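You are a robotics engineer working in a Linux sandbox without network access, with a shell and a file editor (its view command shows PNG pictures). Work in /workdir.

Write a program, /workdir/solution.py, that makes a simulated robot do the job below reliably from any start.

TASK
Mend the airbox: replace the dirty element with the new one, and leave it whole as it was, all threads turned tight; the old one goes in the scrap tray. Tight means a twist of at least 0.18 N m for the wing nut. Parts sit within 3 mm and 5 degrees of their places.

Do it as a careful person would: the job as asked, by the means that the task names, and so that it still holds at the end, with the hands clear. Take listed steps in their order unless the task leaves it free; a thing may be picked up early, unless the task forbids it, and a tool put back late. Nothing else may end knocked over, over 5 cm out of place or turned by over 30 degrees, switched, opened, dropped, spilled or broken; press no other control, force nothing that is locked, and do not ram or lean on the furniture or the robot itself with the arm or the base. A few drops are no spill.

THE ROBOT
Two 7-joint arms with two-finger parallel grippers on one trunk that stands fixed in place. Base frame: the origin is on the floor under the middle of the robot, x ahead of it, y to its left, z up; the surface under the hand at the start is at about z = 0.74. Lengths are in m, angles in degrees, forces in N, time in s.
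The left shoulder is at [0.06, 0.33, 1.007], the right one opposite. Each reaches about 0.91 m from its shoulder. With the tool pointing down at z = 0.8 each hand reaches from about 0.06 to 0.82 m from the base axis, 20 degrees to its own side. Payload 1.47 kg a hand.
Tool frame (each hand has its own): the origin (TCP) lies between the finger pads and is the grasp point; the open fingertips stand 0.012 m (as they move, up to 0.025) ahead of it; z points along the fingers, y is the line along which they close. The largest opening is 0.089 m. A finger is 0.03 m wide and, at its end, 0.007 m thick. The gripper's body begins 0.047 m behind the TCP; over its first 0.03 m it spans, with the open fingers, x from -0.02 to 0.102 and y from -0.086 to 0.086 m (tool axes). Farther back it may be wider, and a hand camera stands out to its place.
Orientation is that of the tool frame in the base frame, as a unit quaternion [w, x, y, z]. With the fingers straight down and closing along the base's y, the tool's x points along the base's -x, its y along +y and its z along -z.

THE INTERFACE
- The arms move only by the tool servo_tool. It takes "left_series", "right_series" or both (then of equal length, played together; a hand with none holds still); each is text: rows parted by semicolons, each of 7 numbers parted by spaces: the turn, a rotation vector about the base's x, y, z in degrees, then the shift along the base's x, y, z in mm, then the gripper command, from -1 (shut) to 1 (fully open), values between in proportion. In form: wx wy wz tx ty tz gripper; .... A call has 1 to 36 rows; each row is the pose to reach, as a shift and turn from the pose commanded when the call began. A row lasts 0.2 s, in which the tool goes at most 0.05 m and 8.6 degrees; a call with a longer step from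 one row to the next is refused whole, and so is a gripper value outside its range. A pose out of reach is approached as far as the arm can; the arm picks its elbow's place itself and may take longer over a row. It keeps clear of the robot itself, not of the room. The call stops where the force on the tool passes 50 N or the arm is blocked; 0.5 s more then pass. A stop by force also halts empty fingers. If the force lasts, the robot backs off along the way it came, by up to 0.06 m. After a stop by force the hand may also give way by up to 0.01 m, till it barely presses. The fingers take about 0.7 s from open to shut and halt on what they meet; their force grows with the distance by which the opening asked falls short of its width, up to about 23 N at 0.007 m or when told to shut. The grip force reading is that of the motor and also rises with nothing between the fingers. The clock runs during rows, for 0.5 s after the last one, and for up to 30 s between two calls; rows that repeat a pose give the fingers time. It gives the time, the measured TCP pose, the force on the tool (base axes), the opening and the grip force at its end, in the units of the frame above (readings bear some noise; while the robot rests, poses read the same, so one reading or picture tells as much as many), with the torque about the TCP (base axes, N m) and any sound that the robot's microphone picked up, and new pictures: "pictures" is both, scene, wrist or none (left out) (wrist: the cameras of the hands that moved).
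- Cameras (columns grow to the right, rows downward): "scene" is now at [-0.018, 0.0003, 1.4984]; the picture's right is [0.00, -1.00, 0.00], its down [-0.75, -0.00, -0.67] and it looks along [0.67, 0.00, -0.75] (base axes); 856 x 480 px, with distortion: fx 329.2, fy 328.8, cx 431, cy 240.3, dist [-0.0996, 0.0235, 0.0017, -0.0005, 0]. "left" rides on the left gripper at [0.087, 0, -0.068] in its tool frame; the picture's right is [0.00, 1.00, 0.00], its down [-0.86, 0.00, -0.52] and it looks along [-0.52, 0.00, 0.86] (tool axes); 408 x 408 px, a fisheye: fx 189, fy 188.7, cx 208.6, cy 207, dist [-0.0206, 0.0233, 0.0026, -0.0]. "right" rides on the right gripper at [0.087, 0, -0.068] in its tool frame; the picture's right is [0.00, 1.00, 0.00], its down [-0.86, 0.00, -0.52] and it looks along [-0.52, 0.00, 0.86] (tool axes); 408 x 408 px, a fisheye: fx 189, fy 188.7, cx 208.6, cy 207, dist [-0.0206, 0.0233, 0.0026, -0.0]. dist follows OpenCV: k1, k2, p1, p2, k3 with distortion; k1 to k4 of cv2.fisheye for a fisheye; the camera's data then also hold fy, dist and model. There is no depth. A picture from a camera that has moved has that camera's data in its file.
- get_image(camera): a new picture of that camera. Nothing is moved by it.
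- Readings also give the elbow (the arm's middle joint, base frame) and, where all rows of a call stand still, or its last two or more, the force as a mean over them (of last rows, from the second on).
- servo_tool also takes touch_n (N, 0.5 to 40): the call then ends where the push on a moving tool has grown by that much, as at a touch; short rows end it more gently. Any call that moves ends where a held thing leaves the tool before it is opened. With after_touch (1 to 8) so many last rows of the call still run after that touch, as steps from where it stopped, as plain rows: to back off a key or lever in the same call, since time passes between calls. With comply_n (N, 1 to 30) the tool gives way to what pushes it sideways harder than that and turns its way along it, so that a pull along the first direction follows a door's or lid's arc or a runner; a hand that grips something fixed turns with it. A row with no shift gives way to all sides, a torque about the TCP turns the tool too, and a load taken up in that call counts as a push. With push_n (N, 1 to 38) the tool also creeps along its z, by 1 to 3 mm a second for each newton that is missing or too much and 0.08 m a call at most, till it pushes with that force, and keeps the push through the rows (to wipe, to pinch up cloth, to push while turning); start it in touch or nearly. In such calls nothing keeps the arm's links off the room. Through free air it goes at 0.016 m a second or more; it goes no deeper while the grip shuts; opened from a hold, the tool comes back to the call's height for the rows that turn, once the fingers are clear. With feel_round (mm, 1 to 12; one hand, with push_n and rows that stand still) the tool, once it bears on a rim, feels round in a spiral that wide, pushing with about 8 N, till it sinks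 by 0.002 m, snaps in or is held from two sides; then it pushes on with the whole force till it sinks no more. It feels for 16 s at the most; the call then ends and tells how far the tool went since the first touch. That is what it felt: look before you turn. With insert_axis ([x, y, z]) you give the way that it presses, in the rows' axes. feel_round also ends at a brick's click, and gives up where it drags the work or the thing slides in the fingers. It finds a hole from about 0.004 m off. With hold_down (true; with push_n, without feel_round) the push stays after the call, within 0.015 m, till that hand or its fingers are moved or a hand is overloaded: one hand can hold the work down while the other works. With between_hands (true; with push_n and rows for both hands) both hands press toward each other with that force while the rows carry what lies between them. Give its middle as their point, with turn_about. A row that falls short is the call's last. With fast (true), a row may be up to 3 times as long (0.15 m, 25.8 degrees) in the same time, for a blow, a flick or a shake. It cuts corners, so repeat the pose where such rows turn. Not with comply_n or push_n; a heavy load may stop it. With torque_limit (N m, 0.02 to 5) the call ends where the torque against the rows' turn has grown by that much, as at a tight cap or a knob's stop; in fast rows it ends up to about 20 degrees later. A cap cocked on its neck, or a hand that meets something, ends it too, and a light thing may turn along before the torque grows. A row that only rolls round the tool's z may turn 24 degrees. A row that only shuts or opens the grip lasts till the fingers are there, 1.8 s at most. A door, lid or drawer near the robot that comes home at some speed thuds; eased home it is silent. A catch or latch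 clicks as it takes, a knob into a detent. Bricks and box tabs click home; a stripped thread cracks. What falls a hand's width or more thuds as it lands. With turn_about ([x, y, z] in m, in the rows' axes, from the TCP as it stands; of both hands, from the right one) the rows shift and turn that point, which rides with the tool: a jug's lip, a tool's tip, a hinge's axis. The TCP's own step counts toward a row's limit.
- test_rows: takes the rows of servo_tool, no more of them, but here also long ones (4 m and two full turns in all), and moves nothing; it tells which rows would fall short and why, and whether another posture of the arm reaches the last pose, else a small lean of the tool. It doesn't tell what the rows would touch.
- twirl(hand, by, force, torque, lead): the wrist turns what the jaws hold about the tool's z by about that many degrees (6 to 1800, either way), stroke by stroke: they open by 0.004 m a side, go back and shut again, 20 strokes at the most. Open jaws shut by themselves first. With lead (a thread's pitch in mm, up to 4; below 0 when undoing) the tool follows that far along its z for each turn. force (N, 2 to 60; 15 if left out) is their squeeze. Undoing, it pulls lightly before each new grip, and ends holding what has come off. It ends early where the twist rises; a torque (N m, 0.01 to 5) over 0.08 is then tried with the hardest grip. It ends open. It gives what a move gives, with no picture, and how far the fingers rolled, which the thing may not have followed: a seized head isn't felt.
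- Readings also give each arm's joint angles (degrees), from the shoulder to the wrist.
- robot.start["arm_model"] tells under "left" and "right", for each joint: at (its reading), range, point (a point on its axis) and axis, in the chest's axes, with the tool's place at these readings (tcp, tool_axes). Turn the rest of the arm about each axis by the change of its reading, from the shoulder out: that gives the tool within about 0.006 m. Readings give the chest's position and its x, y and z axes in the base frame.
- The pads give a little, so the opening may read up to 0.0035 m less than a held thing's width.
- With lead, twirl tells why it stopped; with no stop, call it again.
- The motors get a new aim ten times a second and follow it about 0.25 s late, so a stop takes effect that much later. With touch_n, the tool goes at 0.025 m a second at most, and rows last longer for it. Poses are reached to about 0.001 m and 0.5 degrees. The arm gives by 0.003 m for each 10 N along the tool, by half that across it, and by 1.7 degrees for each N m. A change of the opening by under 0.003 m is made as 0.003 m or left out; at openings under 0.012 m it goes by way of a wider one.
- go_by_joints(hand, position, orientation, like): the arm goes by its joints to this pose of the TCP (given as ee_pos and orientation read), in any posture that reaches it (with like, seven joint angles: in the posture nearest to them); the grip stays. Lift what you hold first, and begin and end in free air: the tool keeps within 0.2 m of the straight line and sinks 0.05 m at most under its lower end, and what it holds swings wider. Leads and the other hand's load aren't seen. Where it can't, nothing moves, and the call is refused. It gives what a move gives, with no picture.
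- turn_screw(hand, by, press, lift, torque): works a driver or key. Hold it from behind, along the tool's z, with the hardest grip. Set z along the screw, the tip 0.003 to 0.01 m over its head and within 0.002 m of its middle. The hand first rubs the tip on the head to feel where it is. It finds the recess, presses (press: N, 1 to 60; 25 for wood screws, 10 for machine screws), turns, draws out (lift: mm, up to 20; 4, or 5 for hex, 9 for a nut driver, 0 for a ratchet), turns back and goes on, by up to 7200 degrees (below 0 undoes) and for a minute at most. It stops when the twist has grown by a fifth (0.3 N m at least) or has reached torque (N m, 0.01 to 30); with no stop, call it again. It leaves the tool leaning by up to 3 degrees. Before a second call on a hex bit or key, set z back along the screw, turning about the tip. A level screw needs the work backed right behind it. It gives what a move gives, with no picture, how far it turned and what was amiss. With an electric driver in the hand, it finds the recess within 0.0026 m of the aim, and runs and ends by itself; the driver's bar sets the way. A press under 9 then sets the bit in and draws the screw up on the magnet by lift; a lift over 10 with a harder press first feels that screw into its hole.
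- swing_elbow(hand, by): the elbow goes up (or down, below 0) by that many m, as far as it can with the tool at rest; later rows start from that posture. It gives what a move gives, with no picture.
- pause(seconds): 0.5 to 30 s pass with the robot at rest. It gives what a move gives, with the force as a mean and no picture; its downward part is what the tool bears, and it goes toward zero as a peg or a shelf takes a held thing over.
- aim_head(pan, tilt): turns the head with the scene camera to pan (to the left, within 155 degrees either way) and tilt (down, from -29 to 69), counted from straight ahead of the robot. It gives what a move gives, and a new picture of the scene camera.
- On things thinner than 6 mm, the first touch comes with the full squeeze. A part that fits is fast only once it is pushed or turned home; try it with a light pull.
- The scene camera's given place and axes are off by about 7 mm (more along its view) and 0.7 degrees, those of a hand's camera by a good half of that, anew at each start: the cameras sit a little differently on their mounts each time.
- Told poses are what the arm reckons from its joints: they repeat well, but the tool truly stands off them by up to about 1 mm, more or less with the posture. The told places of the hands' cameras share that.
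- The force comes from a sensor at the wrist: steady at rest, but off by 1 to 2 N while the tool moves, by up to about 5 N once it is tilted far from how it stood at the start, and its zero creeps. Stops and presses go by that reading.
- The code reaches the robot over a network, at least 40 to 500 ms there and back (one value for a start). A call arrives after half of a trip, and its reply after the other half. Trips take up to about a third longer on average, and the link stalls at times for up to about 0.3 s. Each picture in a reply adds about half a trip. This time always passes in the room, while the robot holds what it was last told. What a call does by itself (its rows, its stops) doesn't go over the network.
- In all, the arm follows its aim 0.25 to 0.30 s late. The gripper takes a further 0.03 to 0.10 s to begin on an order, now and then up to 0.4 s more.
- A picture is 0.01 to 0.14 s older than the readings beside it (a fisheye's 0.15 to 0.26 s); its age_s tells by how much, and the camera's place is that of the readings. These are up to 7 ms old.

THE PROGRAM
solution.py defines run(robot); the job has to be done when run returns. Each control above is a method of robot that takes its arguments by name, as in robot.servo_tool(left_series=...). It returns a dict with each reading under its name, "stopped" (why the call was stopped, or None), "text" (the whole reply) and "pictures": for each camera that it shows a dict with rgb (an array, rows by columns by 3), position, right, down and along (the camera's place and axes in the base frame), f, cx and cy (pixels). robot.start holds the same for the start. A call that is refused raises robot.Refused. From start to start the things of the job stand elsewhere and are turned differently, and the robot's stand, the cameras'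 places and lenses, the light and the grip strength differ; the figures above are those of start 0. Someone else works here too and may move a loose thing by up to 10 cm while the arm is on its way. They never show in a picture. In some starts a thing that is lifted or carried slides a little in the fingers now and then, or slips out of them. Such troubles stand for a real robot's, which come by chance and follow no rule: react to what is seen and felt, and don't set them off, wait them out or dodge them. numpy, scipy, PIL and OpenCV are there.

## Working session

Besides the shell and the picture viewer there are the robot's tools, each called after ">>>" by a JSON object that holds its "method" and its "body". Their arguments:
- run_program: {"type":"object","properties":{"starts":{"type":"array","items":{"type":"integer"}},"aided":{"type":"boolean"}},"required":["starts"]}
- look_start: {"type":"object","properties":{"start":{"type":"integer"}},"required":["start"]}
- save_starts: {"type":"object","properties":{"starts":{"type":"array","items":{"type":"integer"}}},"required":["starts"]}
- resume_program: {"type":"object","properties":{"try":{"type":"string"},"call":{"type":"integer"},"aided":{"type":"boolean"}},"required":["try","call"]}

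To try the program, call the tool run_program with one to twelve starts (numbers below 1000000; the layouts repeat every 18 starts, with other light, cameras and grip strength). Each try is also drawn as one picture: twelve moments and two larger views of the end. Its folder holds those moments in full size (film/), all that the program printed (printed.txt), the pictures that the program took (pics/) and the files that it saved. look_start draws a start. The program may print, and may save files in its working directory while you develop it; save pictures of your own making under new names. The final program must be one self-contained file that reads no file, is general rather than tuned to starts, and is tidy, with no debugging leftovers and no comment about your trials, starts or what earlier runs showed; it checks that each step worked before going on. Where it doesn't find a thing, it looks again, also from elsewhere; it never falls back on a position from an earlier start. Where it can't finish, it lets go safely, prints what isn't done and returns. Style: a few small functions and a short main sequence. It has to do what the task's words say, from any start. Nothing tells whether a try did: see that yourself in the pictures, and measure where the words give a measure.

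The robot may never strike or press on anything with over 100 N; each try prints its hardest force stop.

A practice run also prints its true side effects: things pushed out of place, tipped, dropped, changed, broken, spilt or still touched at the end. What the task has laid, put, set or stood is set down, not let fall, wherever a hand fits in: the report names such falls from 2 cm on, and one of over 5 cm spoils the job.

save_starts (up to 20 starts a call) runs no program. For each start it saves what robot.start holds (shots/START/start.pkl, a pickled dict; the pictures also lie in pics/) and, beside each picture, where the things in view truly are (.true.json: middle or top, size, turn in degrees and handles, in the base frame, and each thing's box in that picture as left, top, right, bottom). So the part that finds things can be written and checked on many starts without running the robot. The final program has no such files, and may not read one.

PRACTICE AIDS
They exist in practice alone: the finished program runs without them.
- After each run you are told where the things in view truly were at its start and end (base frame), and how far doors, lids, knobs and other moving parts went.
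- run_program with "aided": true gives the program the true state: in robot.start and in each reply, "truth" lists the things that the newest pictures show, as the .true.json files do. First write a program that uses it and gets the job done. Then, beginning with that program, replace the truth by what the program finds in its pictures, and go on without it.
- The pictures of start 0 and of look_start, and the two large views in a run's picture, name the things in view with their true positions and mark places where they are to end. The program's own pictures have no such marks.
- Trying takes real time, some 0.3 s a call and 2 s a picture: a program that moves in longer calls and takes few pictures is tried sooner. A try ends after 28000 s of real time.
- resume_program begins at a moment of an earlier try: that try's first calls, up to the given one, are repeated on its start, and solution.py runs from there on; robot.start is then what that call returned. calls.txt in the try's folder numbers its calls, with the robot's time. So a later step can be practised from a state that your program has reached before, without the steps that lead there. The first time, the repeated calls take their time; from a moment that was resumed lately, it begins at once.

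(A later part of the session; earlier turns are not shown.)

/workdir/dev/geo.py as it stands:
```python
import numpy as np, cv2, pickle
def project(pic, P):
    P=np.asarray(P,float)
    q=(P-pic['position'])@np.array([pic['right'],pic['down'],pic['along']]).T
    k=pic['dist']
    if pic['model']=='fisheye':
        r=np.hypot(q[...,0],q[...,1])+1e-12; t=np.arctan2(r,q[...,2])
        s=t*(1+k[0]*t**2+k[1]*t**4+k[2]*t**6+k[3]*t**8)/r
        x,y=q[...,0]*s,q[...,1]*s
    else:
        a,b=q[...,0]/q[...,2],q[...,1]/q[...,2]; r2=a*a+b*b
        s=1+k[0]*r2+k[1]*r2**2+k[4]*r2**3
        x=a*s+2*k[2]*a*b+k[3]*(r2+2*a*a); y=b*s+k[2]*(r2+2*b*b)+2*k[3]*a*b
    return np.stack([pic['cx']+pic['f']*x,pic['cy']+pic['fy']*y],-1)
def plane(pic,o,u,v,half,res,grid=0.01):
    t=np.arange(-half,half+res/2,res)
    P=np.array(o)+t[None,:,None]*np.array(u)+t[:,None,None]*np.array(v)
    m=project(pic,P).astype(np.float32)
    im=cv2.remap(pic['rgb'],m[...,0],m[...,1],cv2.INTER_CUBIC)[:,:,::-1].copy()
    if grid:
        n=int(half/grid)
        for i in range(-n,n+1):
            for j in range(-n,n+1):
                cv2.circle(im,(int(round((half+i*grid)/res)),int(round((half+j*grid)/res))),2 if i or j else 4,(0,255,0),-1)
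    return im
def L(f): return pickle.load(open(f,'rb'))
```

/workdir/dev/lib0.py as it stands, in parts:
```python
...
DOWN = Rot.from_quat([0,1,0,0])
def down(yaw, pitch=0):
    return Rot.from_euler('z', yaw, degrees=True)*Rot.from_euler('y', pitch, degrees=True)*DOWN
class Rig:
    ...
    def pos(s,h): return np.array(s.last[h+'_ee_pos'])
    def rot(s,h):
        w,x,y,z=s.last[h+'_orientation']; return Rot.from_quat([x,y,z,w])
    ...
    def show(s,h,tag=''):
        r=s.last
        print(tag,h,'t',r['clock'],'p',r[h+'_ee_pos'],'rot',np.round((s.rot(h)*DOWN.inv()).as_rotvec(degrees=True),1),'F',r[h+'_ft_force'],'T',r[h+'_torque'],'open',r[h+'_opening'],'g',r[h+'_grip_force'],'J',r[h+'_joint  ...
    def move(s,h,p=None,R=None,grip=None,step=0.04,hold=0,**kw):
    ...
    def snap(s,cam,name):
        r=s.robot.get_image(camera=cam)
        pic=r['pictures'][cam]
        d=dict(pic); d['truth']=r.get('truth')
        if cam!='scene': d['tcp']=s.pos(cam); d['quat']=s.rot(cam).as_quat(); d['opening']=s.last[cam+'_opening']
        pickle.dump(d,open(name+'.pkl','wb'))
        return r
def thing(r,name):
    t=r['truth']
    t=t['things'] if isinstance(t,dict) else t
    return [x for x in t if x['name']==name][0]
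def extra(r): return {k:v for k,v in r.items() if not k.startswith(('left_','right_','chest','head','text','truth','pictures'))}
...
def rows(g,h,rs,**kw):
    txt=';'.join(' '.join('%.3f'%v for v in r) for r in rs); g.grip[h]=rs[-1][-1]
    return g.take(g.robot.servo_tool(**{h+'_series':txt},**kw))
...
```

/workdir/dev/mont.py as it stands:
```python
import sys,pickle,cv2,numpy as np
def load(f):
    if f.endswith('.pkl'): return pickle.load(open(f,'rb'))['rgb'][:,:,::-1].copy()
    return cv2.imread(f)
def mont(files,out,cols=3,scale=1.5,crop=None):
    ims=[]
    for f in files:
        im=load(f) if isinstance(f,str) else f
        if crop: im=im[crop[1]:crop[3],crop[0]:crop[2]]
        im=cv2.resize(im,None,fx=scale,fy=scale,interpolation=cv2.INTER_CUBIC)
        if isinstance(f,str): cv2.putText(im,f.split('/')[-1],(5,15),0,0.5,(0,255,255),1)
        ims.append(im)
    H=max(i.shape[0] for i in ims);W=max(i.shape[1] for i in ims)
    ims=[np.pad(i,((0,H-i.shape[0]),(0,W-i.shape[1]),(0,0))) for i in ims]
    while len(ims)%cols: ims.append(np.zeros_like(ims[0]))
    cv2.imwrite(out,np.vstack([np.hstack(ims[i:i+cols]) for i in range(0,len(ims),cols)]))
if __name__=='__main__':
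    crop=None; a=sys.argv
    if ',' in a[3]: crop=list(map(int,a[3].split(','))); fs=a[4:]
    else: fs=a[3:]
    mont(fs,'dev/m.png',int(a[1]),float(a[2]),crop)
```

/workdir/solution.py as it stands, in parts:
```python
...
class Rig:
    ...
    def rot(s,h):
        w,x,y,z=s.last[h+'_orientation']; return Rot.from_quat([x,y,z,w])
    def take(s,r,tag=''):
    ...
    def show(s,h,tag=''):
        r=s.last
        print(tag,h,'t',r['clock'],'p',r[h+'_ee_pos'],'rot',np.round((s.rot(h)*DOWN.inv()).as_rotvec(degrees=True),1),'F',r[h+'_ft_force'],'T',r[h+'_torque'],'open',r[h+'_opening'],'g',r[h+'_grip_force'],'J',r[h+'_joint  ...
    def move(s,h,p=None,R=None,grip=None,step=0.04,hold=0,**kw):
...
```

```bash
cd /workdir; cat > dev/t8.py <<'E'
def probe(g,h,c,R,ztop,zlow,offs,name,mode,f=3):
    for o in offs:
        p=np.array(c)+np.array(o)/1000
        g.move(h,[*p,ztop],R); g.move(h,[*p,ztop],R,hold=1); a=g.pos(h); t0=g.last['clock']
        if mode=='comply':
            g.move(h,[*p,zlow],R,step=0.002,touch_n=6,comply_n=1)
        else:
            g.move(h,[*p,zlow],R,step=0.002,touch_n=f); z=g.pos(h)[2]; print('   touch',z,g.last[h+'_ft_force'])
            rows(g,h,[[0,0,0,0,0,0,-1]]*mode[2],push_n=mode[0],feel_round=mode[1])
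        r=g.last
        try: x=thing(g.snap(h,'p') ,name)
        except IndexError: x={}
        print(name,mode,o,'dt %.1f'%(r['clock']-t0),'xy',np.round((g.pos(h)[:2]-c)*1000,1),'z',g.pos(h)[2],'F',r[h+'_ft_force'],x.get('centre'),x.get('tilt'),x.get('foot_top_z'),{k:v for k,v in extra(r).items() if 'stopped in' not in k and k!='clock'})
        g.move(h,[*g.pos(h)[:2],ztop],R,step=0.01)
def run(robot):
    g=Rig(robot); c=np.array([.575,.05]); h='left'
    g.move(h,[*c,0.905],down(0),hold=2)
    for d in [(0.3,0,0),(0.3,0,0),(0.3,0,0),(-0.3,0,0),(-0.3,0,0),(-0.3,0,0),(0,0.3,0),(0,0.3,0),(0,-0.3,0),(0,-0.3,0),(0,0,-5),(0,0,5),(0,0,30),(0,0,-30),(0,0,0),(0,0,0)]:
        rows(g,h,[[0,0,0,*d,-1]]); print(d,np.round((g.pos(h)-[*c,0.905])*1000,1),np.round((g.rot(h)*DOWN.inv()).as_rotvec(degrees=True),1))
    probe(g,h,c,down(0),0.895,0.855,[(0,1),(0,2),(-2,0)],'airbox lid','comply')
    probe(g,h,c,down(0),0.895,0.855,[(0,2),(3,0)],'airbox lid',(5,4,3))
    probe(g,h,c,down(0),0.895,0.855,[(0,-3),(-2,2)],'airbox lid',(8,5,20))
    g.move(h,[*c,0.903],down(0),hold=2); g.move(h,[*c,0.85],down(0),step=0.002,touch_n=3);rows(g,h,[[0,0,0,0,0,0,-1]]*5,push_n=5,feel_round=3); g.show(h,'lid'); print(extra(g.last))
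    g.move(h,grip=0.3,hold=2); g.move(h,[*c,0.92],down(0))
    g.move(h,[0.399,-0.05,0.92],down(0)); g.move(h,[0.399,-0.05,0.7685],down(0),hold=2); g.move(h,grip=-1,hold=2)
    g.move(h,[0.399,-0.05,0.92],down(0)); g.move(h,[*c,0.92],down(0))
    probe(g,h,c,down(0),0.897,0.88,[(0,1.5),(1.5,0),(0,-2)],'wing nut','comply')
    probe(g,h,c,down(0),0.897,0.88,[(0,2),(2,0),(-3,0),(2,-2)],'wing nut',(4,4,3))
E
cat dev/lib0.py dev/t8.py > solution.py
```

```text
(no output)
```

>>> {"method": "resume_program", "body": {"try": "006_start4", "call": 125, "aided": true}}

```text
start 4: the program ran to its end; ended at 573 s after 105 calls; force stops 0; side effects: cleaner nut is still touched; picture: runs/009_start4/film.png
truly, at the start (base frame, m): new element middle [0.512, 0.423, 0.764], turned -97.0 degrees; airbox lid middle [0.575, 0.05, 0.839], turned -90.0 degrees; wing nut middle [0.575, 0.05, 0.861], turned -90.0 degrees; dirty element middle [0.575, 0.05, 0.808], turned -90.0 degrees; scrap tray top [0.595, -0.21, 0.744], turned -90.0 degrees; scrap tray middle [0.595, -0.21, 0.755], turned -90.0 degrees
truly, at the end (base frame, m): new element middle [0.575, 0.049, 0.808], turned -97.0 degrees; airbox lid middle [0.576, 0.05, 0.839], turned -93.0 degrees; wing nut middle [0.575, 0.049, 0.877], turned 89.0 degrees; dirty element middle [0.594, -0.212, 0.768], turned -93.0 degrees; scrap tray top [0.595, -0.21, 0.744], turned -90.0 degrees; leaflet middle [0.831, 0.155, 0.873], turned -100.0 degrees; scrap tray middle [0.595, -0.21, 0.755], turned -90.0 degrees
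r along as the tool got", "left joints allow a turn about the tool's z of": [50.0, -330.0]}
wing nut comply (1.5, 0) dt 1.7 xy [ 0.5 -0.2] z 0.893 F [0.0, 0.5, -0.4] [0.576, 0.05, 0.872] 0 [0.862, 0.883] {'stopped': "stopped in row 5 (left hand): the force on the tool changed by as much as was asked; the commanded pose now lies on the row's line, as far along as the tool got", "left joints allow a turn about the tool's z of": [50.0, -330.0]}
wing nut comply (0, -2) dt 1.7 xy [-0.8 -2.5] z 0.8938 F [-0.1, 0.7, 0.4] [0.575, 0.048, 0.874] 0 [0.863, 0.884] {'stopped': "stopped in row 5 (left hand): the force on the tool changed by as much as was asked; the commanded pose now lies on the row's line, as far along as the tool got", "left joints allow a turn about the tool's z of": [50.0, -330.0]}
   touch 0.8941 [-0.3, 1.1, 0.0]
wing nut (4, 4, 3) (0, 2) dt 6.4 xy [-0.4  0.2] z 0.8881 F [0.3, 0.2, -0.2] [0.575, 0.05, 0.867] 0 [0.857, 0.878] {'stopped': 'stopped in row 3 (left hand): it sank and bears again, or is held from two sides; the commanded pose is now the measured one', "left joints allow a turn about the tool's z of": [50.0, -330.0], 'the left tool went since the first touch': [-0.0014, -0.0022, -0.006]}
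   touch 0.8943 [-0.2, 0.8, -0.3]
wing nut (4, 4, 3) (2, 0) dt 5.7 xy [-0.4 -0.1] z 0.8882 F [-0.1, 0.4, -0.4] [0.575, 0.05, 0.867] 0 [0.857, 0.878] {'stopped': 'stopped in row 3 (left hand): it sank and bears again, or is held from two sides; the commanded pose is now the measured one', "left joints allow a turn about the tool's z of": [50.0, -330.0], 'the left tool went since the first touch': [-0.0025, 0.0004, -0.006]}
   touch 0.8945 [0.1, 0.7, -0.1]
wing nut (4, 4, 3) (-3, 0) dt 5.6 xy [-1.  -0.4] z 0.889 F [0.4, 1.2, 0.3] [0.575, 0.05, 0.868] 3 [0.857, 0.88] {'stopped': 'stopped in row 3 (left hand): it sank and bears again, or is held from two sides; the commanded pose is now the measured one', "left joints allow a turn about the tool's z of": [50.0, -330.0], 'the left tool went since the first touch': [0.0015, 0.0002, -0.0055]}
   touch 0.8943 [0.4, 0.7, -0.8]
wing nut (4, 4, 3) (2, -2) dt 7.9 xy [-0.4  0.1] z 0.8882 F [0.4, 0.3, -0.8] [0.575, 0.05, 0.867] 0 [0.857, 0.878] {'stopped': 'stopped in row 3 (left hand): it sank and bears again, or is held from two sides; the commanded pose is now the measured one', "left joints allow a turn about the tool's z of": [50.0, -330.0], 'the left tool went since the first touch': [-0.0023, 0.0022, -0.0062]}
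```

```bash
cd /workdir; head -24 runs/009_start4/printed.txt | cut -c1-330
```

```text
(0.3, 0, 0) [ 0.5 -0.1  0.4] [ 0.2 -0.2 -0.3]
(0.3, 0, 0) [ 0.5 -0.1  0.4] [ 0.2 -0.2 -0.3]
(0.3, 0, 0) [1.7 0.2 0.4] [ 0.2 -0.3 -0.3]
(-0.3, 0, 0) [1.6 0.2 0.1] [ 0.2 -0.2 -0.3]
(-0.3, 0, 0) [ 0.9 -0.1  0.5] [ 0.2 -0.2 -0.3]
(-0.3, 0, 0) [ 0.9 -0.1  0.4] [ 0.2 -0.2 -0.3]
(0, 0.3, 0) [ 0.9 -0.1  0.4] [ 0.2 -0.2 -0.3]
(0, 0.3, 0) [ 0.9 -0.1  0.4] [ 0.2 -0.2 -0.3]
(0, -0.3, 0) [ 0.9 -0.1  0.4] [ 0.2 -0.2 -0.3]
(0, -0.3, 0) [ 0.9 -0.1  0.4] [ 0.2 -0.2 -0.3]
(0, 0, -5) [ 1.  -0.3 -4.3] [ 0.2 -0.2 -0.3]
(0, 0, 5) [ 0.9 -0.2  0. ] [ 0.2 -0.2 -0.5]
(0, 0, 30) [ 0.7  0.1 30.6] [ 0.   0.  -0.3]
(0, 0, -30) [ 0.2  0.  -0.1] [ 0.1  0.  -0.3]
(0, 0, 0) [ 0.2 -0.2  0.3] [ 0.   0.  -0.3]
(0, 0, 0) [ 0.2 -0.2  0.3] [ 0.   0.  -0.3]
airbox lid comply (0, 1) dt 4.7 xy [0.4 0.4] z 0.8631 F [0.6, 0.6, -2.0] [0.574, 0.05, 0.839] 0 [0.827, 0.851] {'stopped': "stopped in row 20 (left hand): the force on the tool changed by as much as was asked; the commanded pose now lies on the row's line, as far along as the tool got", "left joints allow a turn about the tool's
airbox lid comply (0, 2) dt 4.6 xy [1.3 0.7] z 0.8629 F [0.4, -0.5, -2.4] [0.575, 0.051, 0.839] 0 [0.827, 0.851] {'stopped': "stopped in row 20 (left hand): the force on the tool changed by as much as was asked; the commanded pose now lies on the row's line, as far along as the tool got", "left joints allow a turn about the tool
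airbox lid comply (-2, 0) dt 2.5 xy [-0.1 -0.5] z 0.8852 F [0.2, 0.6, -2.6] [0.574, 0.049, 0.861] 0 [0.849, 0.873] {'stopped': "stopped in row 9 (left hand): the force on the tool changed by as much as was asked; the commanded pose now lies on the row's line, as far along as the tool got", "left joints allow a turn about the too
   touch 0.8858 [0.4, 0.0, -1.8]
airbox lid (5, 4, 3) (0, 2) dt 6.8 xy [1.5 0.3] z 0.8627 F [-0.3, 0.3, -2.3] [0.576, 0.05, 0.839] 0 [0.827, 0.851] {'stopped': 'stopped in row 3 (left hand): it sank and bears again, or is held from two sides; the commanded pose is now the measured one', "left joints allow a turn about the tool's z of": [50.0, -330.0], 'the left
   touch 0.8852 [0.1, 0.7, -3.1]
airbox lid (5, 4, 3) (3, 0) dt 6.8 xy [1.7 0.6] z 0.8627 F [0.0, -0.3, -2.6] [0.575, 0.051, 0.839] 0 [0.827, 0.851] {'stopped': 'stopped in row 3 (left hand): it sank and bears again, or is held from two sides; the commanded pose is now the measured one', "left joints allow a turn about the tool's z of": [50.0, -330.0], 'the lef
   touch 0.8858 [1.5, 2.6, -1.8]
```

```bash
cd /workdir; sed -n 24,34p runs/009_start4/printed.txt | cut -c1-150; ls runs dev
```

```text
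   touch 0.8858 [1.5, 2.6, -1.8]
airbox lid (8, 5, 20) (0, -3) dt 6.5 xy [ 1.  -0.7] z 0.8624 F [0.0, 0.3, -2.1] [0.575, 0.049, 0.839] 0 [0.827, 0.851] {'stopped': 'stopped in row 18 
   touch 0.8866 [2.0, -1.1, -1.6]
airbox lid (8, 5, 20) (-2, 2) dt 6.8 xy [1.6 0.4] z 0.8624 F [-0.2, 0.9, -2.3] [0.576, 0.05, 0.839] 0 [0.827, 0.851] {'stopped': 'stopped in row 19 (l
lid left t 497.0 p [0.5773, 0.0502, 0.8619] rot [ 0.1  0.5 -0.1] F [0.1, 0.8, -2.1] T [-0.12, 0.01, 0.01] open 0.04 g 27.8 J [-12.8, 41.8, 53.4, 93.5,
{'stopped': 'stopped in row 5 (left hand): it sank and bears again, or is held from two sides; the commanded pose is now the measured one', 'clock': 4
wing nut comply (0, 1.5) dt 2.1 xy [-0.2 -0.1] z 0.8877 F [0.1, -0.8, -0.4] [0.575, 0.05, 0.867] 0 [0.857, 0.878] {'stopped': "stopped in row 7 (left 
wing nut comply (1.5, 0) dt 1.7 xy [ 0.5 -0.2] z 0.893 F [0.0, 0.5, -0.4] [0.576, 0.05, 0.872] 0 [0.862, 0.883] {'stopped': "stopped in row 5 (left ha
wing nut comply (0, -2) dt 1.7 xy [-0.8 -2.5] z 0.8938 F [-0.1, 0.7, 0.4] [0.575, 0.048, 0.874] 0 [0.863, 0.884] {'stopped': "stopped in row 5 (left h
   touch 0.8941 [-0.3, 1.1, 0.0]
wing nut (4, 4, 3) (0, 2) dt 6.4 xy [-0.4  0.2] z 0.8881 F [0.3, 0.2, -0.2] [0.575, 0.05, 0.867] 0 [0.857, 0.878] {'stopped': 'stopped in row 3 (left 
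dev:
all0.png
all1.png
geo.py
lib0.py
m.png
mont.py
t1.py
t2.py
t3.py
t4.py
t5.py
t6.py
t7.py
t8.py
z.png

runs:
002_start4
003_start4
004_start4
005_start4
006_start4
007_start4
008_start4
009_start4
```

```bash
cd /workdir/dev; python3 - <<'E'
from geo import *
from mont import mont
import json
R='../runs/005_start4/'
def crop(f,c,h=45,s=4.5):
    im=L(f)['rgb'][:,:,::-1]; im=np.pad(im,((h,h),(h,h),(0,0)))
    return cv2.resize(im[c[1]:c[1]+2*h,c[0]:c[0]+2*h],None,fx=s,fy=s,interpolation=cv2.INTER_CUBIC)
ims=[crop(R+'b0.pkl',(212,255)),crop(R+'b1.pkl',(212,255)),crop(R+'b2.pkl',(210,228)),crop(R+'d3.pkl',(92,142)),
crop(R+'c1.pkl',(130,82)),crop(R+'b8.pkl',(90,198)),crop('../runs/006_start4/n0.pkl',(212,255)),crop(R+'b5.pkl',(212,260))]
for s in (0,3,5,14):
    d=L(f'../shots/{s}/start.pkl')['pictures']['scene']
    ims.append(plane(d,[.55,0,.74],[0,-1,0],[-1,0,0],.7,1.4/404,0.1))
mont(ims,'m.png',4,1)
E
```

```text
(no output)
```

View /workdir/dev/m.png

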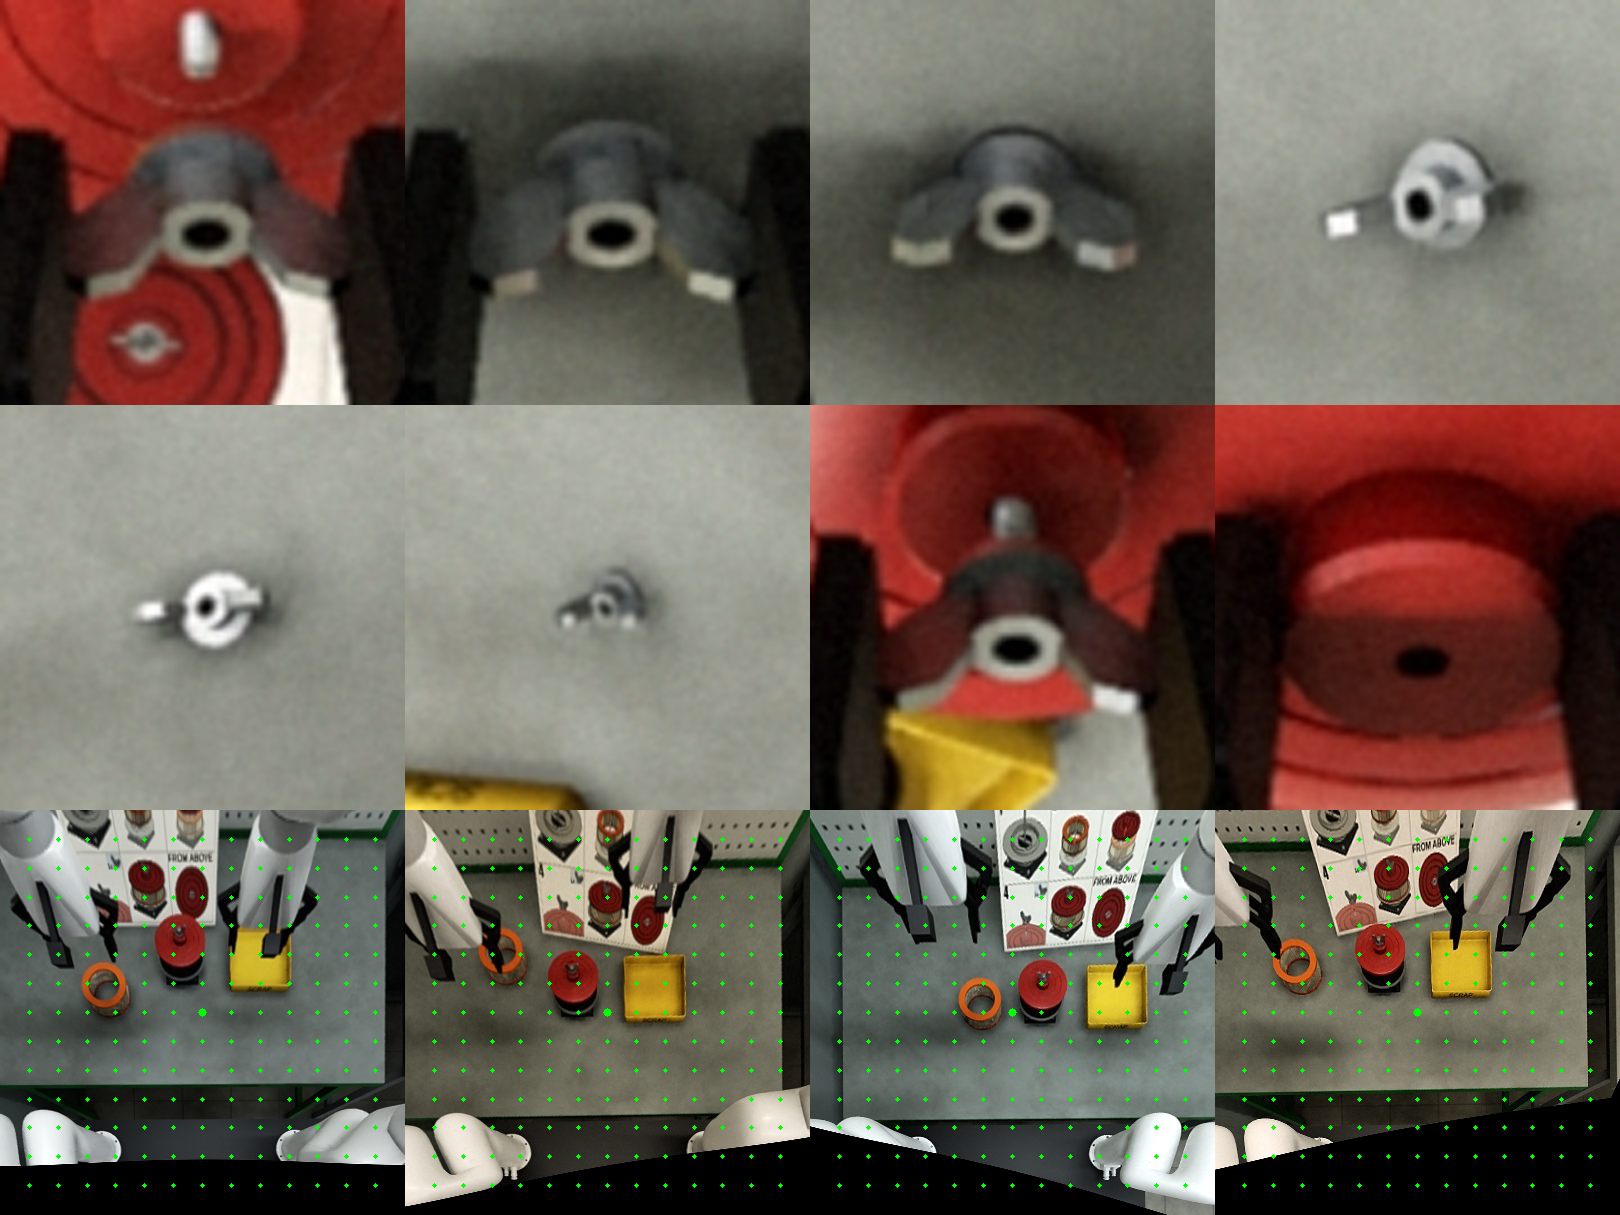

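```bash
cd /workdir/dev; cat > hue.py <<'E'
from geo import *
import json
for s in range(18):
    d=L(f'../shots/{s}/start.pkl'); out=[]
    T={t['name']:t for t in json.load(open(f'../shots/{s}/pics/000_scene.true.json'))['things']}
    for cam in ('scene','left'):
        p=d['pictures'][cam]; hsv=cv2.cvtColor(p['rgb'].astype(np.float32)/255,cv2.COLOR_RGB2HSV)
        a=np.linspace(0,6.28,40)
        lid=np.array(T['airbox lid']['centre']); e=np.array(T['new element']['centre'])
        for c,r in (([*lid[:2],.835],.05),([*e[:2],.788],.059),([lid[0]+.02,lid[1]-.26,.744],.04),([lid[0]-.2,lid[1],.74],.04)):
            m=project(p,np.array(c)+r*np.c_[np.cos(a),np.sin(a),0*a]).round().astype(int).clip(0,[p['rgb'].shape[1]-1,p['rgb'].shape[0]-1])
            v=hsv[m[:,1],m[:,0]]; v[:,0]=(v[:,0]+180)%360-180
            out.append('%4.0f %.2f %.2f'%tuple(np.median(v,0)))
    print('%2d'%s,' |'.join(out))
E
python3 hue.py
```

```text
 0    2 0.78 0.50 |  32 0.29 0.33 |  51 0.79 0.81 | 155 0.08 0.43 |   3 0.69 0.78 |  29 0.80 1.00 |  56 0.68 1.00 | 164 0.06 0.68
 1    3 0.79 0.58 |  21 0.75 0.42 |  51 0.77 0.85 | 120 0.05 0.45 |   4 0.69 0.82 |  27 0.71 0.95 |  59 0.67 1.00 |  60 0.06 0.69
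 2    4 0.83 0.61 |  20 0.90 0.61 |  47 0.83 0.89 |  51 0.14 0.51 |   4 0.76 0.73 |  26 0.82 0.87 |  51 0.72 0.94 |  65 0.07 0.64
 3    5 0.86 0.49 |  20 0.87 0.48 |  45 0.86 0.78 |  54 0.17 0.44 |   5 0.78 0.61 |  26 0.77 0.74 |  51 0.77 0.77 |  76 0.10 0.56
 4    4 0.81 0.63 |  19 0.91 0.59 |  50 0.78 0.90 |  73 0.09 0.51 |   4 0.74 0.75 |  21 0.87 0.73 |  51 0.71 0.98 |  71 0.06 0.65
 5    3 0.78 0.60 |  23 0.67 0.67 |  52 0.77 0.91 | 153 0.09 0.52 |   3 0.72 0.87 |  31 0.78 0.99 |  60 0.62 1.00 | 157 0.08 0.81
 6    3 0.81 0.49 |  23 0.46 0.43 |  49 0.79 0.77 |  90 0.06 0.38 |   3 0.76 0.72 |  26 0.71 0.85 |  52 0.70 0.65 |  90 0.05 0.56
 7    2 0.79 0.50 |  22 0.74 0.67 |  52 0.78 0.79 | 169 0.10 0.41 |   3 0.74 0.69 |  26 0.81 0.94 |  51 0.71 0.99 | 155 0.04 0.60
 8    4 0.81 0.54 |  23 0.86 0.73 |  52 0.78 0.81 | 103 0.07 0.45 |   5 0.75 0.81 |  27 0.78 0.76 |  56 0.69 1.00 |  64 0.09 0.69
 9    2 0.81 0.47 |  21 0.89 0.66 |  52 0.79 0.75 | 168 0.09 0.43 |   2 0.72 0.72 |  27 0.78 0.87 |  56 0.66 0.95 |-173 0.09 0.69
10    4 0.81 0.51 |  36 0.24 0.30 |  50 0.79 0.88 | 113 0.06 0.46 |   3 0.72 0.67 |  27 0.83 0.80 |  57 0.66 0.89 | 162 0.09 0.63
11    4 0.83 0.58 |  22 0.88 0.80 |  49 0.80 0.87 |  60 0.14 0.45 |   4 0.76 0.77 |  26 0.83 0.95 |  52 0.72 1.00 |  58 0.08 0.63
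12    3 0.80 0.61 |  22 0.88 0.84 |  50 0.78 0.91 | 103 0.05 0.49 |   4 0.74 0.78 |  27 0.76 0.95 |  52 0.69 1.00 | 101 0.04 0.67
13    2 0.80 0.49 |  20 0.86 0.53 |  51 0.79 0.73 | 165 0.10 0.44 |   1 0.70 0.71 |  24 0.85 0.80 |  53 0.70 0.89 |-167 0.11 0.68
14    5 0.83 0.62 |  24 0.74 0.54 |  48 0.81 0.87 |  51 0.17 0.47 |   5 0.76 0.69 |  27 0.83 0.89 |  52 0.72 0.92 |  74 0.09 0.59
15    4 0.80 0.61 |  23 0.86 0.84 |  51 0.76 0.91 | 120 0.07 0.50 |   3 0.74 0.71 |  28 0.79 0.88 |  54 0.67 0.96 | 150 0.07 0.64
16    2 0.80 0.41 |  20 0.91 0.47 |  51 0.79 0.64 | 172 0.09 0.37 |   3 0.70 0.81 |  24 0.85 0.88 |  54 0.69 0.99 | 166 0.07 0.75
17    4 0.81 0.60 |  22 0.88 0.71 |  49 0.81 0.85 |  70 0.09 0.55 |   4 0.76 0.72 |  25 0.85 0.89 |  50 0.73 0.94 |  64 0.08 0.68
```

```bash
cd /workdir/dev; cat > vis.py <<'E'
import numpy as np, cv2
from scipy.ndimage import map_coordinates, gaussian_filter1d
from scipy.optimize import least_squares
from scipy.spatial.transform import Rotation
UP=np.array([0,0,1.])
class View:
    def __init__(self, pic, fix=np.zeros(6)):
        self.pic=pic; self.rgb=pic['rgb'].astype(np.float32)
        told=np.array([pic['right'],pic['down'],pic['along']],float)
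        self.origin=np.array(pic['position'])+fix[:3]@told
        self.axes=Rotation.from_rotvec(fix[3:]).as_matrix()@told
    def project(self, points):
        q=(np.asarray(points,float)-self.origin)@self.axes.T
        k=self.pic['dist']; r=np.hypot(q[...,0],q[...,1])+1e-12; t=np.arctan2(r,q[...,2])
        if self.pic['model']=='fisheye':
            xy=q[...,:2]*(t*np.polyval([*k[::-1],1],t*t)/r)[...,None]
        else:
            t=np.tan(np.minimum(t,1.2)); a,b=q[...,0]*t/r,q[...,1]*t/r
            s=np.polyval([k[4],k[1],k[0],1],t*t)
            xy=np.stack([a*s+2*k[2]*a*b+k[3]*(t*t+2*a*a),b*s+k[2]*(t*t+2*b*b)+2*k[3]*a*b],-1)
        return xy*[self.pic['f'],self.pic['fy']]+[self.pic['cx'],self.pic['cy']]
def sample(image,px):
    return map_coordinates(image,[px[...,1],px[...,0]],order=1,cval=0)
def circle(pose,r,dz,a):
    R=Rotation.from_rotvec([pose[3],pose[4],0]).as_matrix()
    rad=np.c_[np.cos(a),np.sin(a),0*a]@R.T
    return pose[:3]+dz*R[:,2]+r*rad, rad
def edges(view,img,pose,r,dz,side,reach,n=120,thr=6):
    a=np.arange(n)*2*np.pi/n
    P,rad=circle(pose,r,dz,a)
    px=view.project(P); t=view.project(circle(pose,r,dz,a+.01)[0])-px
    nrm=t[:,::-1]*[1,-1]/np.linalg.norm(t,axis=1,keepdims=True)
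    nrm*=side*np.sign(((view.project(P+.001*rad)-px)*nrm).sum(1))[:,None]
    s=np.arange(-reach,reach+.1,.25)
    g=-gaussian_filter1d(sample(img,px[:,None]+s[None,:,None]*nrm[:,None]),3,axis=1,order=1,mode='nearest')*4
    k=g.argmax(1); ok=(g.max(1)>thr)&(k>0)&(k<len(s)-1)&(side*((view.origin-P)*rad).sum(1)<0)
    return a[ok],(px+s[k,None]*nrm)[ok],nrm[ok]
E
python3 - <<'E'
from vis import *
from geo import L
R='../runs/002_start4/'
for names,free in ((['a0','a1','a2','a8'],'z'),(['a0','a1','a2','a8','a4','a6','a7'],'z'),(['a0','a1','a2','a8','a4','a6','a7'],'zr')):
    pics=[L(R+n+'.pkl') for n in names]
    x=np.r_[np.zeros(6),.575,.05,.835,0.076]
    for reach in (12,6,3,3):
        obs=[]
        for p in pics:
            v=View(p,x[:6]); img=v.rgb[...,0]-v.rgb[...,1]
            obs.append(edges(v,img,np.r_[x[6:9],0,0],x[9],0,1,reach))
        def res(x):
            out=[((View(p,x[:6]).project(circle(np.r_[x[6:9],0,0],x[9],0,a)[0])-q)*n).sum(1) for p,(a,q,n) in zip(pics,obs)]
            return np.concatenate(out+[x[:3]/.01*.3,x[3:6]/.01*.3,[(x[8]-.835)*(1e4 if len(names)==4 else 1)],[(x[9]-.076)*(1e5 if free=='z' else 0)]])
        s=least_squares(res,x,loss='cauchy',f_scale=.4,x_scale=.001); x=s.x
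    print(np.round(x[:3]*1000,1),np.round(np.degrees(x[3:6]),2),np.round(x[6:],4),np.median(abs(s.fun)),[len(o[0]) for o in obs])
E
```

```text
[-4.  -2.8  6.3] [-0.33 -0.43 -0.41] [0.5749 0.0505 0.835  0.076 ] 0.23920769148228566 [101, 120, 99, 100]
[-4.  -3.5  6.1] [-0.13 -0.45 -0.4 ] [0.5748 0.0505 0.8352 0.076 ] 0.2422605517078894 [101, 120, 99, 100, 65, 63, 79]
[-4.  -3.5  6.1] [-0.13 -0.44 -0.39] [0.5748 0.0505 0.8352 0.076 ] 0.2438202160292085 [101, 120, 99, 100, 65, 63, 79]
```

```bash
cd /workdir; cat > dev/aided1.py <<'E'
import numpy as np, pickle
from scipy.spatial.transform import Rotation
DOWN = Rotation.from_quat([0,1,0,0])
def heading(a): return np.array([np.cos(np.radians(a)),np.sin(np.radians(a))])
class Lost(Exception): pass
class Arm:
    def __init__(s,robot,name,state):
        s.robot,s.name,s.state=robot,name,state; s.side=1 if name=='left' else -1; s.grip=1.0
        s.shoulder=np.array([.06,.33*s.side]); s.held=None
    def read(s,k): return np.array(s.state[s.name+'_'+k])
    @property
    def pos(s): return s.read('ee_pos')
    @property
    def rot(s): return Rotation.from_quat(np.roll(s.read('orientation'),-1))
    @property
    def yaw(s):
        x=s.rot.apply([-1,0,0]); guess=s.side*(s.read('joint angles')[6]+150)
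        return guess+(np.degrees(np.arctan2(x[1],x[0]))-guess+180)%360-180
    def play(s,rows,**kw):
        txt=';'.join(' '.join('%.3f'%v for v in (*r,s.grip)) for r in rows)
        r=s.robot.servo_tool(**{s.name+'_series':txt},**kw); s.state.update(r)
        msg=''
        if s.held:
            t=truth(r,s.held)
            if t: msg=' HELD %s rel %s tilt %s yaw %s'%(s.held,np.round(s.rot.inv().apply(np.array(t['centre'])-s.pos)*1000),t['tilt'],round((t['yaw']-s.yaw)%360))
        LOG.append((dict((k,v) for k,v in r.items() if k!='text')))
        print('%.0f %s'%(r['clock'],s.name[0]),s.pos,'yaw %.0f'%s.yaw,'op',s.read('opening'),'F',s.read('ft_force'),'Tz',s.read('torque')[2],'elb',s.read('elbow')[2],'J7',s.read('joint angles')[6],msg,(r['stopped'] or '')[:90],r.get('sound',''))
        if s.held and s.read('opening')<0.01 : raise Lost(s.held)
        return r['stopped']
    def go(s,xy=None,z=None,yaw=None,width=None,step=.035,**kw):
        p=s.pos; d=np.r_[p[:2] if xy is None else xy,p[2] if z is None else z]-p
        if width is not None: s.grip=width/.0445-1
        turn=0 if yaw is None else yaw-s.yaw
        level=Rotation.from_euler('z',s.yaw,degrees=True)*DOWN*s.rot.inv()
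        n=int(np.ceil(max(np.linalg.norm(d)/step,abs(turn)/7.5,1)))
        if n>35:
            s.go(p[:2]+d[:2]/2,p[2]+d[2]/2,s.yaw+turn/2,step=step); return s.go(p[:2]+d[:2],p[2]+d[2],yaw,step=step)
        rows=[np.r_[(Rotation.from_euler('z',turn*f,degrees=True)*level).as_rotvec(degrees=True),d*f*1000] for f in np.arange(1,n+1)/n]
        return s.play(rows+rows[-1:],**kw)
    def roll(s,by,rise=0,rate=22.5,**kw):
        n=int(np.ceil(abs(by)/rate))
        return s.play([[0,0,by*f,0,0,rise*f] for f in np.arange(1,n+1)/n],**kw)
    def jaws(s,w):
        s.grip=w/.0445-1; s.play([np.zeros(6)])
    def touch(s,z,f=3): return s.go(z=z,step=.003,touch_n=f)
    def look(s,tag):
        r=s.robot.get_image(camera=s.name); p=dict(r['pictures'][s.name]); p.update(truth=r.get('truth'),tcp=s.pos,quat=s.rot.as_quat(),opening=s.read('opening'),tag=tag,arm=s.name)
        PICS.append(p); return r
    def rest(s):
        s.go(z=max(s.pos[2],.96)); s.go([.33,.47*s.side],1.03,s.side*40,width=.089)
LOG=[];PICS=[]
def truth(r,name):
    for t in r.get('truth') or []:
        if t['name']==name and 'centre' in t: return t
def fit(arm,a,period=180,low=50): return arm.side*(low+(arm.side*a-low)%period)
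def where(arm,name,tag):
    t=truth(arm.look(tag),name); print('SEE',tag,t and (t['centre'],t['yaw'],t['tilt'])); return t
def take(arm,name,p,dz,off,width,look):
    for k in range(4):
        yaw=arm.side*55
        if name=='wing nut' and k: yaw=fit(arm,t['yaw']+90)
        arm.go(p[:2]+off,.93,yaw,width=width); arm.go(z=p[2]+dz+look)
        t=where(arm,name,'pre '+name); q=np.array(t['centre'])
        if np.linalg.norm(q-p)<.004 and (k or name!='wing nut'): break
        p=q; arm.go(z=.93)
    arm.go(q[:2]+off); arm.go(z=q[2]+dz,step=.02); t=where(arm,name,'at '+name)
    arm.jaws(0); arm.held=name
def put(arm,xy,z,width,feel=False,clear=.93):
    arm.go(z=clear,step=.02); arm.look('held '+arm.held); arm.go(xy); arm.look('held '+arm.held); arm.go(z=z+.012,step=.02); arm.look('held '+arm.held)
    arm.touch(z-.035 if feel else z-.006)
    if feel: arm.play([np.zeros(6)]*3,push_n=5,feel_round=4)
    if width: n=arm.held; arm.held=None; arm.jaws(width); arm.go(z=.93); where(arm,n,'after '+n)
def job(robot):
    st=dict(robot.start); L,R=Arm(robot,'left',st),Arm(robot,'right',st)
    c=np.array(truth(st,'airbox lid')['centre'][:2]); e=np.array(truth(st,'new element')['centre'])
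    L.rest(); R.rest(); r=robot.get_image(camera='scene'); PICS.append(dict(r['pictures']['scene'],truth=r['truth'],tag='scene')); print('LEAF',truth(r,'leaflet'))
    A,B=(L,R) if c[1]>-.02 else (R,L)
    for a in (B,A):
        d=c-a.shoulder; s=c-d/np.linalg.norm(d)*max(0,np.linalg.norm(d)-.64); y=np.degrees(np.arctan2(d[1],d[0]))
        for t,z in ((90,.97),(90,.905),(180,.905),(180,.97),(270,.93)):
            a.go(s,z,y+a.side*t); a.look('cal')
        if a is B: a.rest()
    A.go(c,.905,A.side*150,width=.06); A.go(z=.87); A.touch(.85); A.go(z=.905)
    f=A.side*90 if A is L else -270
    A.go(c,yaw=f,width=.05); A.go(z=.888); A.jaws(0); A.roll(60,rate=8); A.jaws(.05)
    low=60 if A is L else -300
    low=60 if A is L else -240+0
    if A is R: A.roll(0.01)
    t=where(A,'wing nut','nut on lid'); y=t['yaw']+90
    y0=fit(A,y) if A is L else fit(A,y)-180
    if A is R and y0<-300: y0+=0
    A.go(c,yaw=y0); A.go(z=.879); 
    for k in range(16):
        F=A.read('ft_force')[2]; A.jaws(0); A.roll(180,.5); A.play([[0,0,0,0,0,1.5]]*2); pull=F-A.read('ft_force')[2]; print('PULL',k,pull)
        if pull<1.5: break
        A.play([[0,0,0,0,0,-1.5]]); A.jaws(.05); A.roll(-180)
    A.held='wing nut'; zn=A.pos[2]
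    np_=c+[-.16,-.09*A.side]; lp=c+[-.2,.04*A.side]
    if np.linalg.norm(lp-e[:2])<.2: lp=c+[-.2,-.04]; np_=c+[-.16,-.19]
    else: np_=lp+[.03,-.15*A.side]
    A.go(z=.91,step=.01); A.look('held wing nut'); A.go(yaw=A.side*60); put(A,np_,.768,.056,clear=.91)
    take(A,'airbox lid',np.r_[c,.839],.023,0,.06,.06); put(A,lp,.775,.06)
    if A is L: L.rest()
    off=-.059*heading(35)
    take(R,'dirty element',np.r_[c,.808],.018,off,.05,.1); t=where(R,'scrap tray','tray'); put(R,np.array(t['centre'][:2])+off,.786,.045); R.rest()
    off=.059*heading(145)
    take(L,'new element',e,.018,off,.05,.1); put(L,c+off,.834,.045,feel=True)
    if A is R: L.rest()
    take(A,'airbox lid',np.r_[lp,.752],.023,0,.06,.06); put(A,c,.888,.06,feel=True)
    take(A,'wing nut',np.r_[np_,.75],.018,0,.056,.04); A.go(z=.91,step=.02); A.go(c,yaw=240 if A is L else -60); put(A,c,.893,0,feel=True,clear=.91); A.held=None
    for k in range(18):
        A.jaws(0) if k else None
        if A.roll(-180,-.5,torque_limit=.08): break
        if k==0: F=A.read('ft_force')[2]; A.play([[0,0,0,0,0,1.5]]*2); print('PULL',F-A.read('ft_force')[2]); A.play([[0,0,0,0,0,-1.5]])
        A.jaws(.05); A.roll(180)
    A.jaws(.05); y=A.yaw; A.go(c,.905); t=where(A,'wing nut','nut on lid'); print('hand yaw',y)
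    A.go(c,yaw=fit(A,t['yaw'],low=90 if A is L else 50)); A.go(z=.888); A.jaws(0)
    for k in range(25):
        A.roll(-3)
        if A.read('torque')[2]>.42: break
    A.jaws(.05); A.go(z=.95); A.look('end'); A.rest()
def run(robot):
    try: job(robot)
    except Lost as e:
        print('LOST',e); robot.pause(seconds=2)
        for cam in ('left','right','scene'):
            r=robot.get_image(camera=cam); print(truth(r,str(e))); PICS.append(dict(r['pictures'][cam],truth=r['truth'],tag='lost'))
    finally: pickle.dump((PICS,LOG),open('data.pkl','wb'))
E
cp dev/aided1.py solution.py
```

```text
(no output)
```

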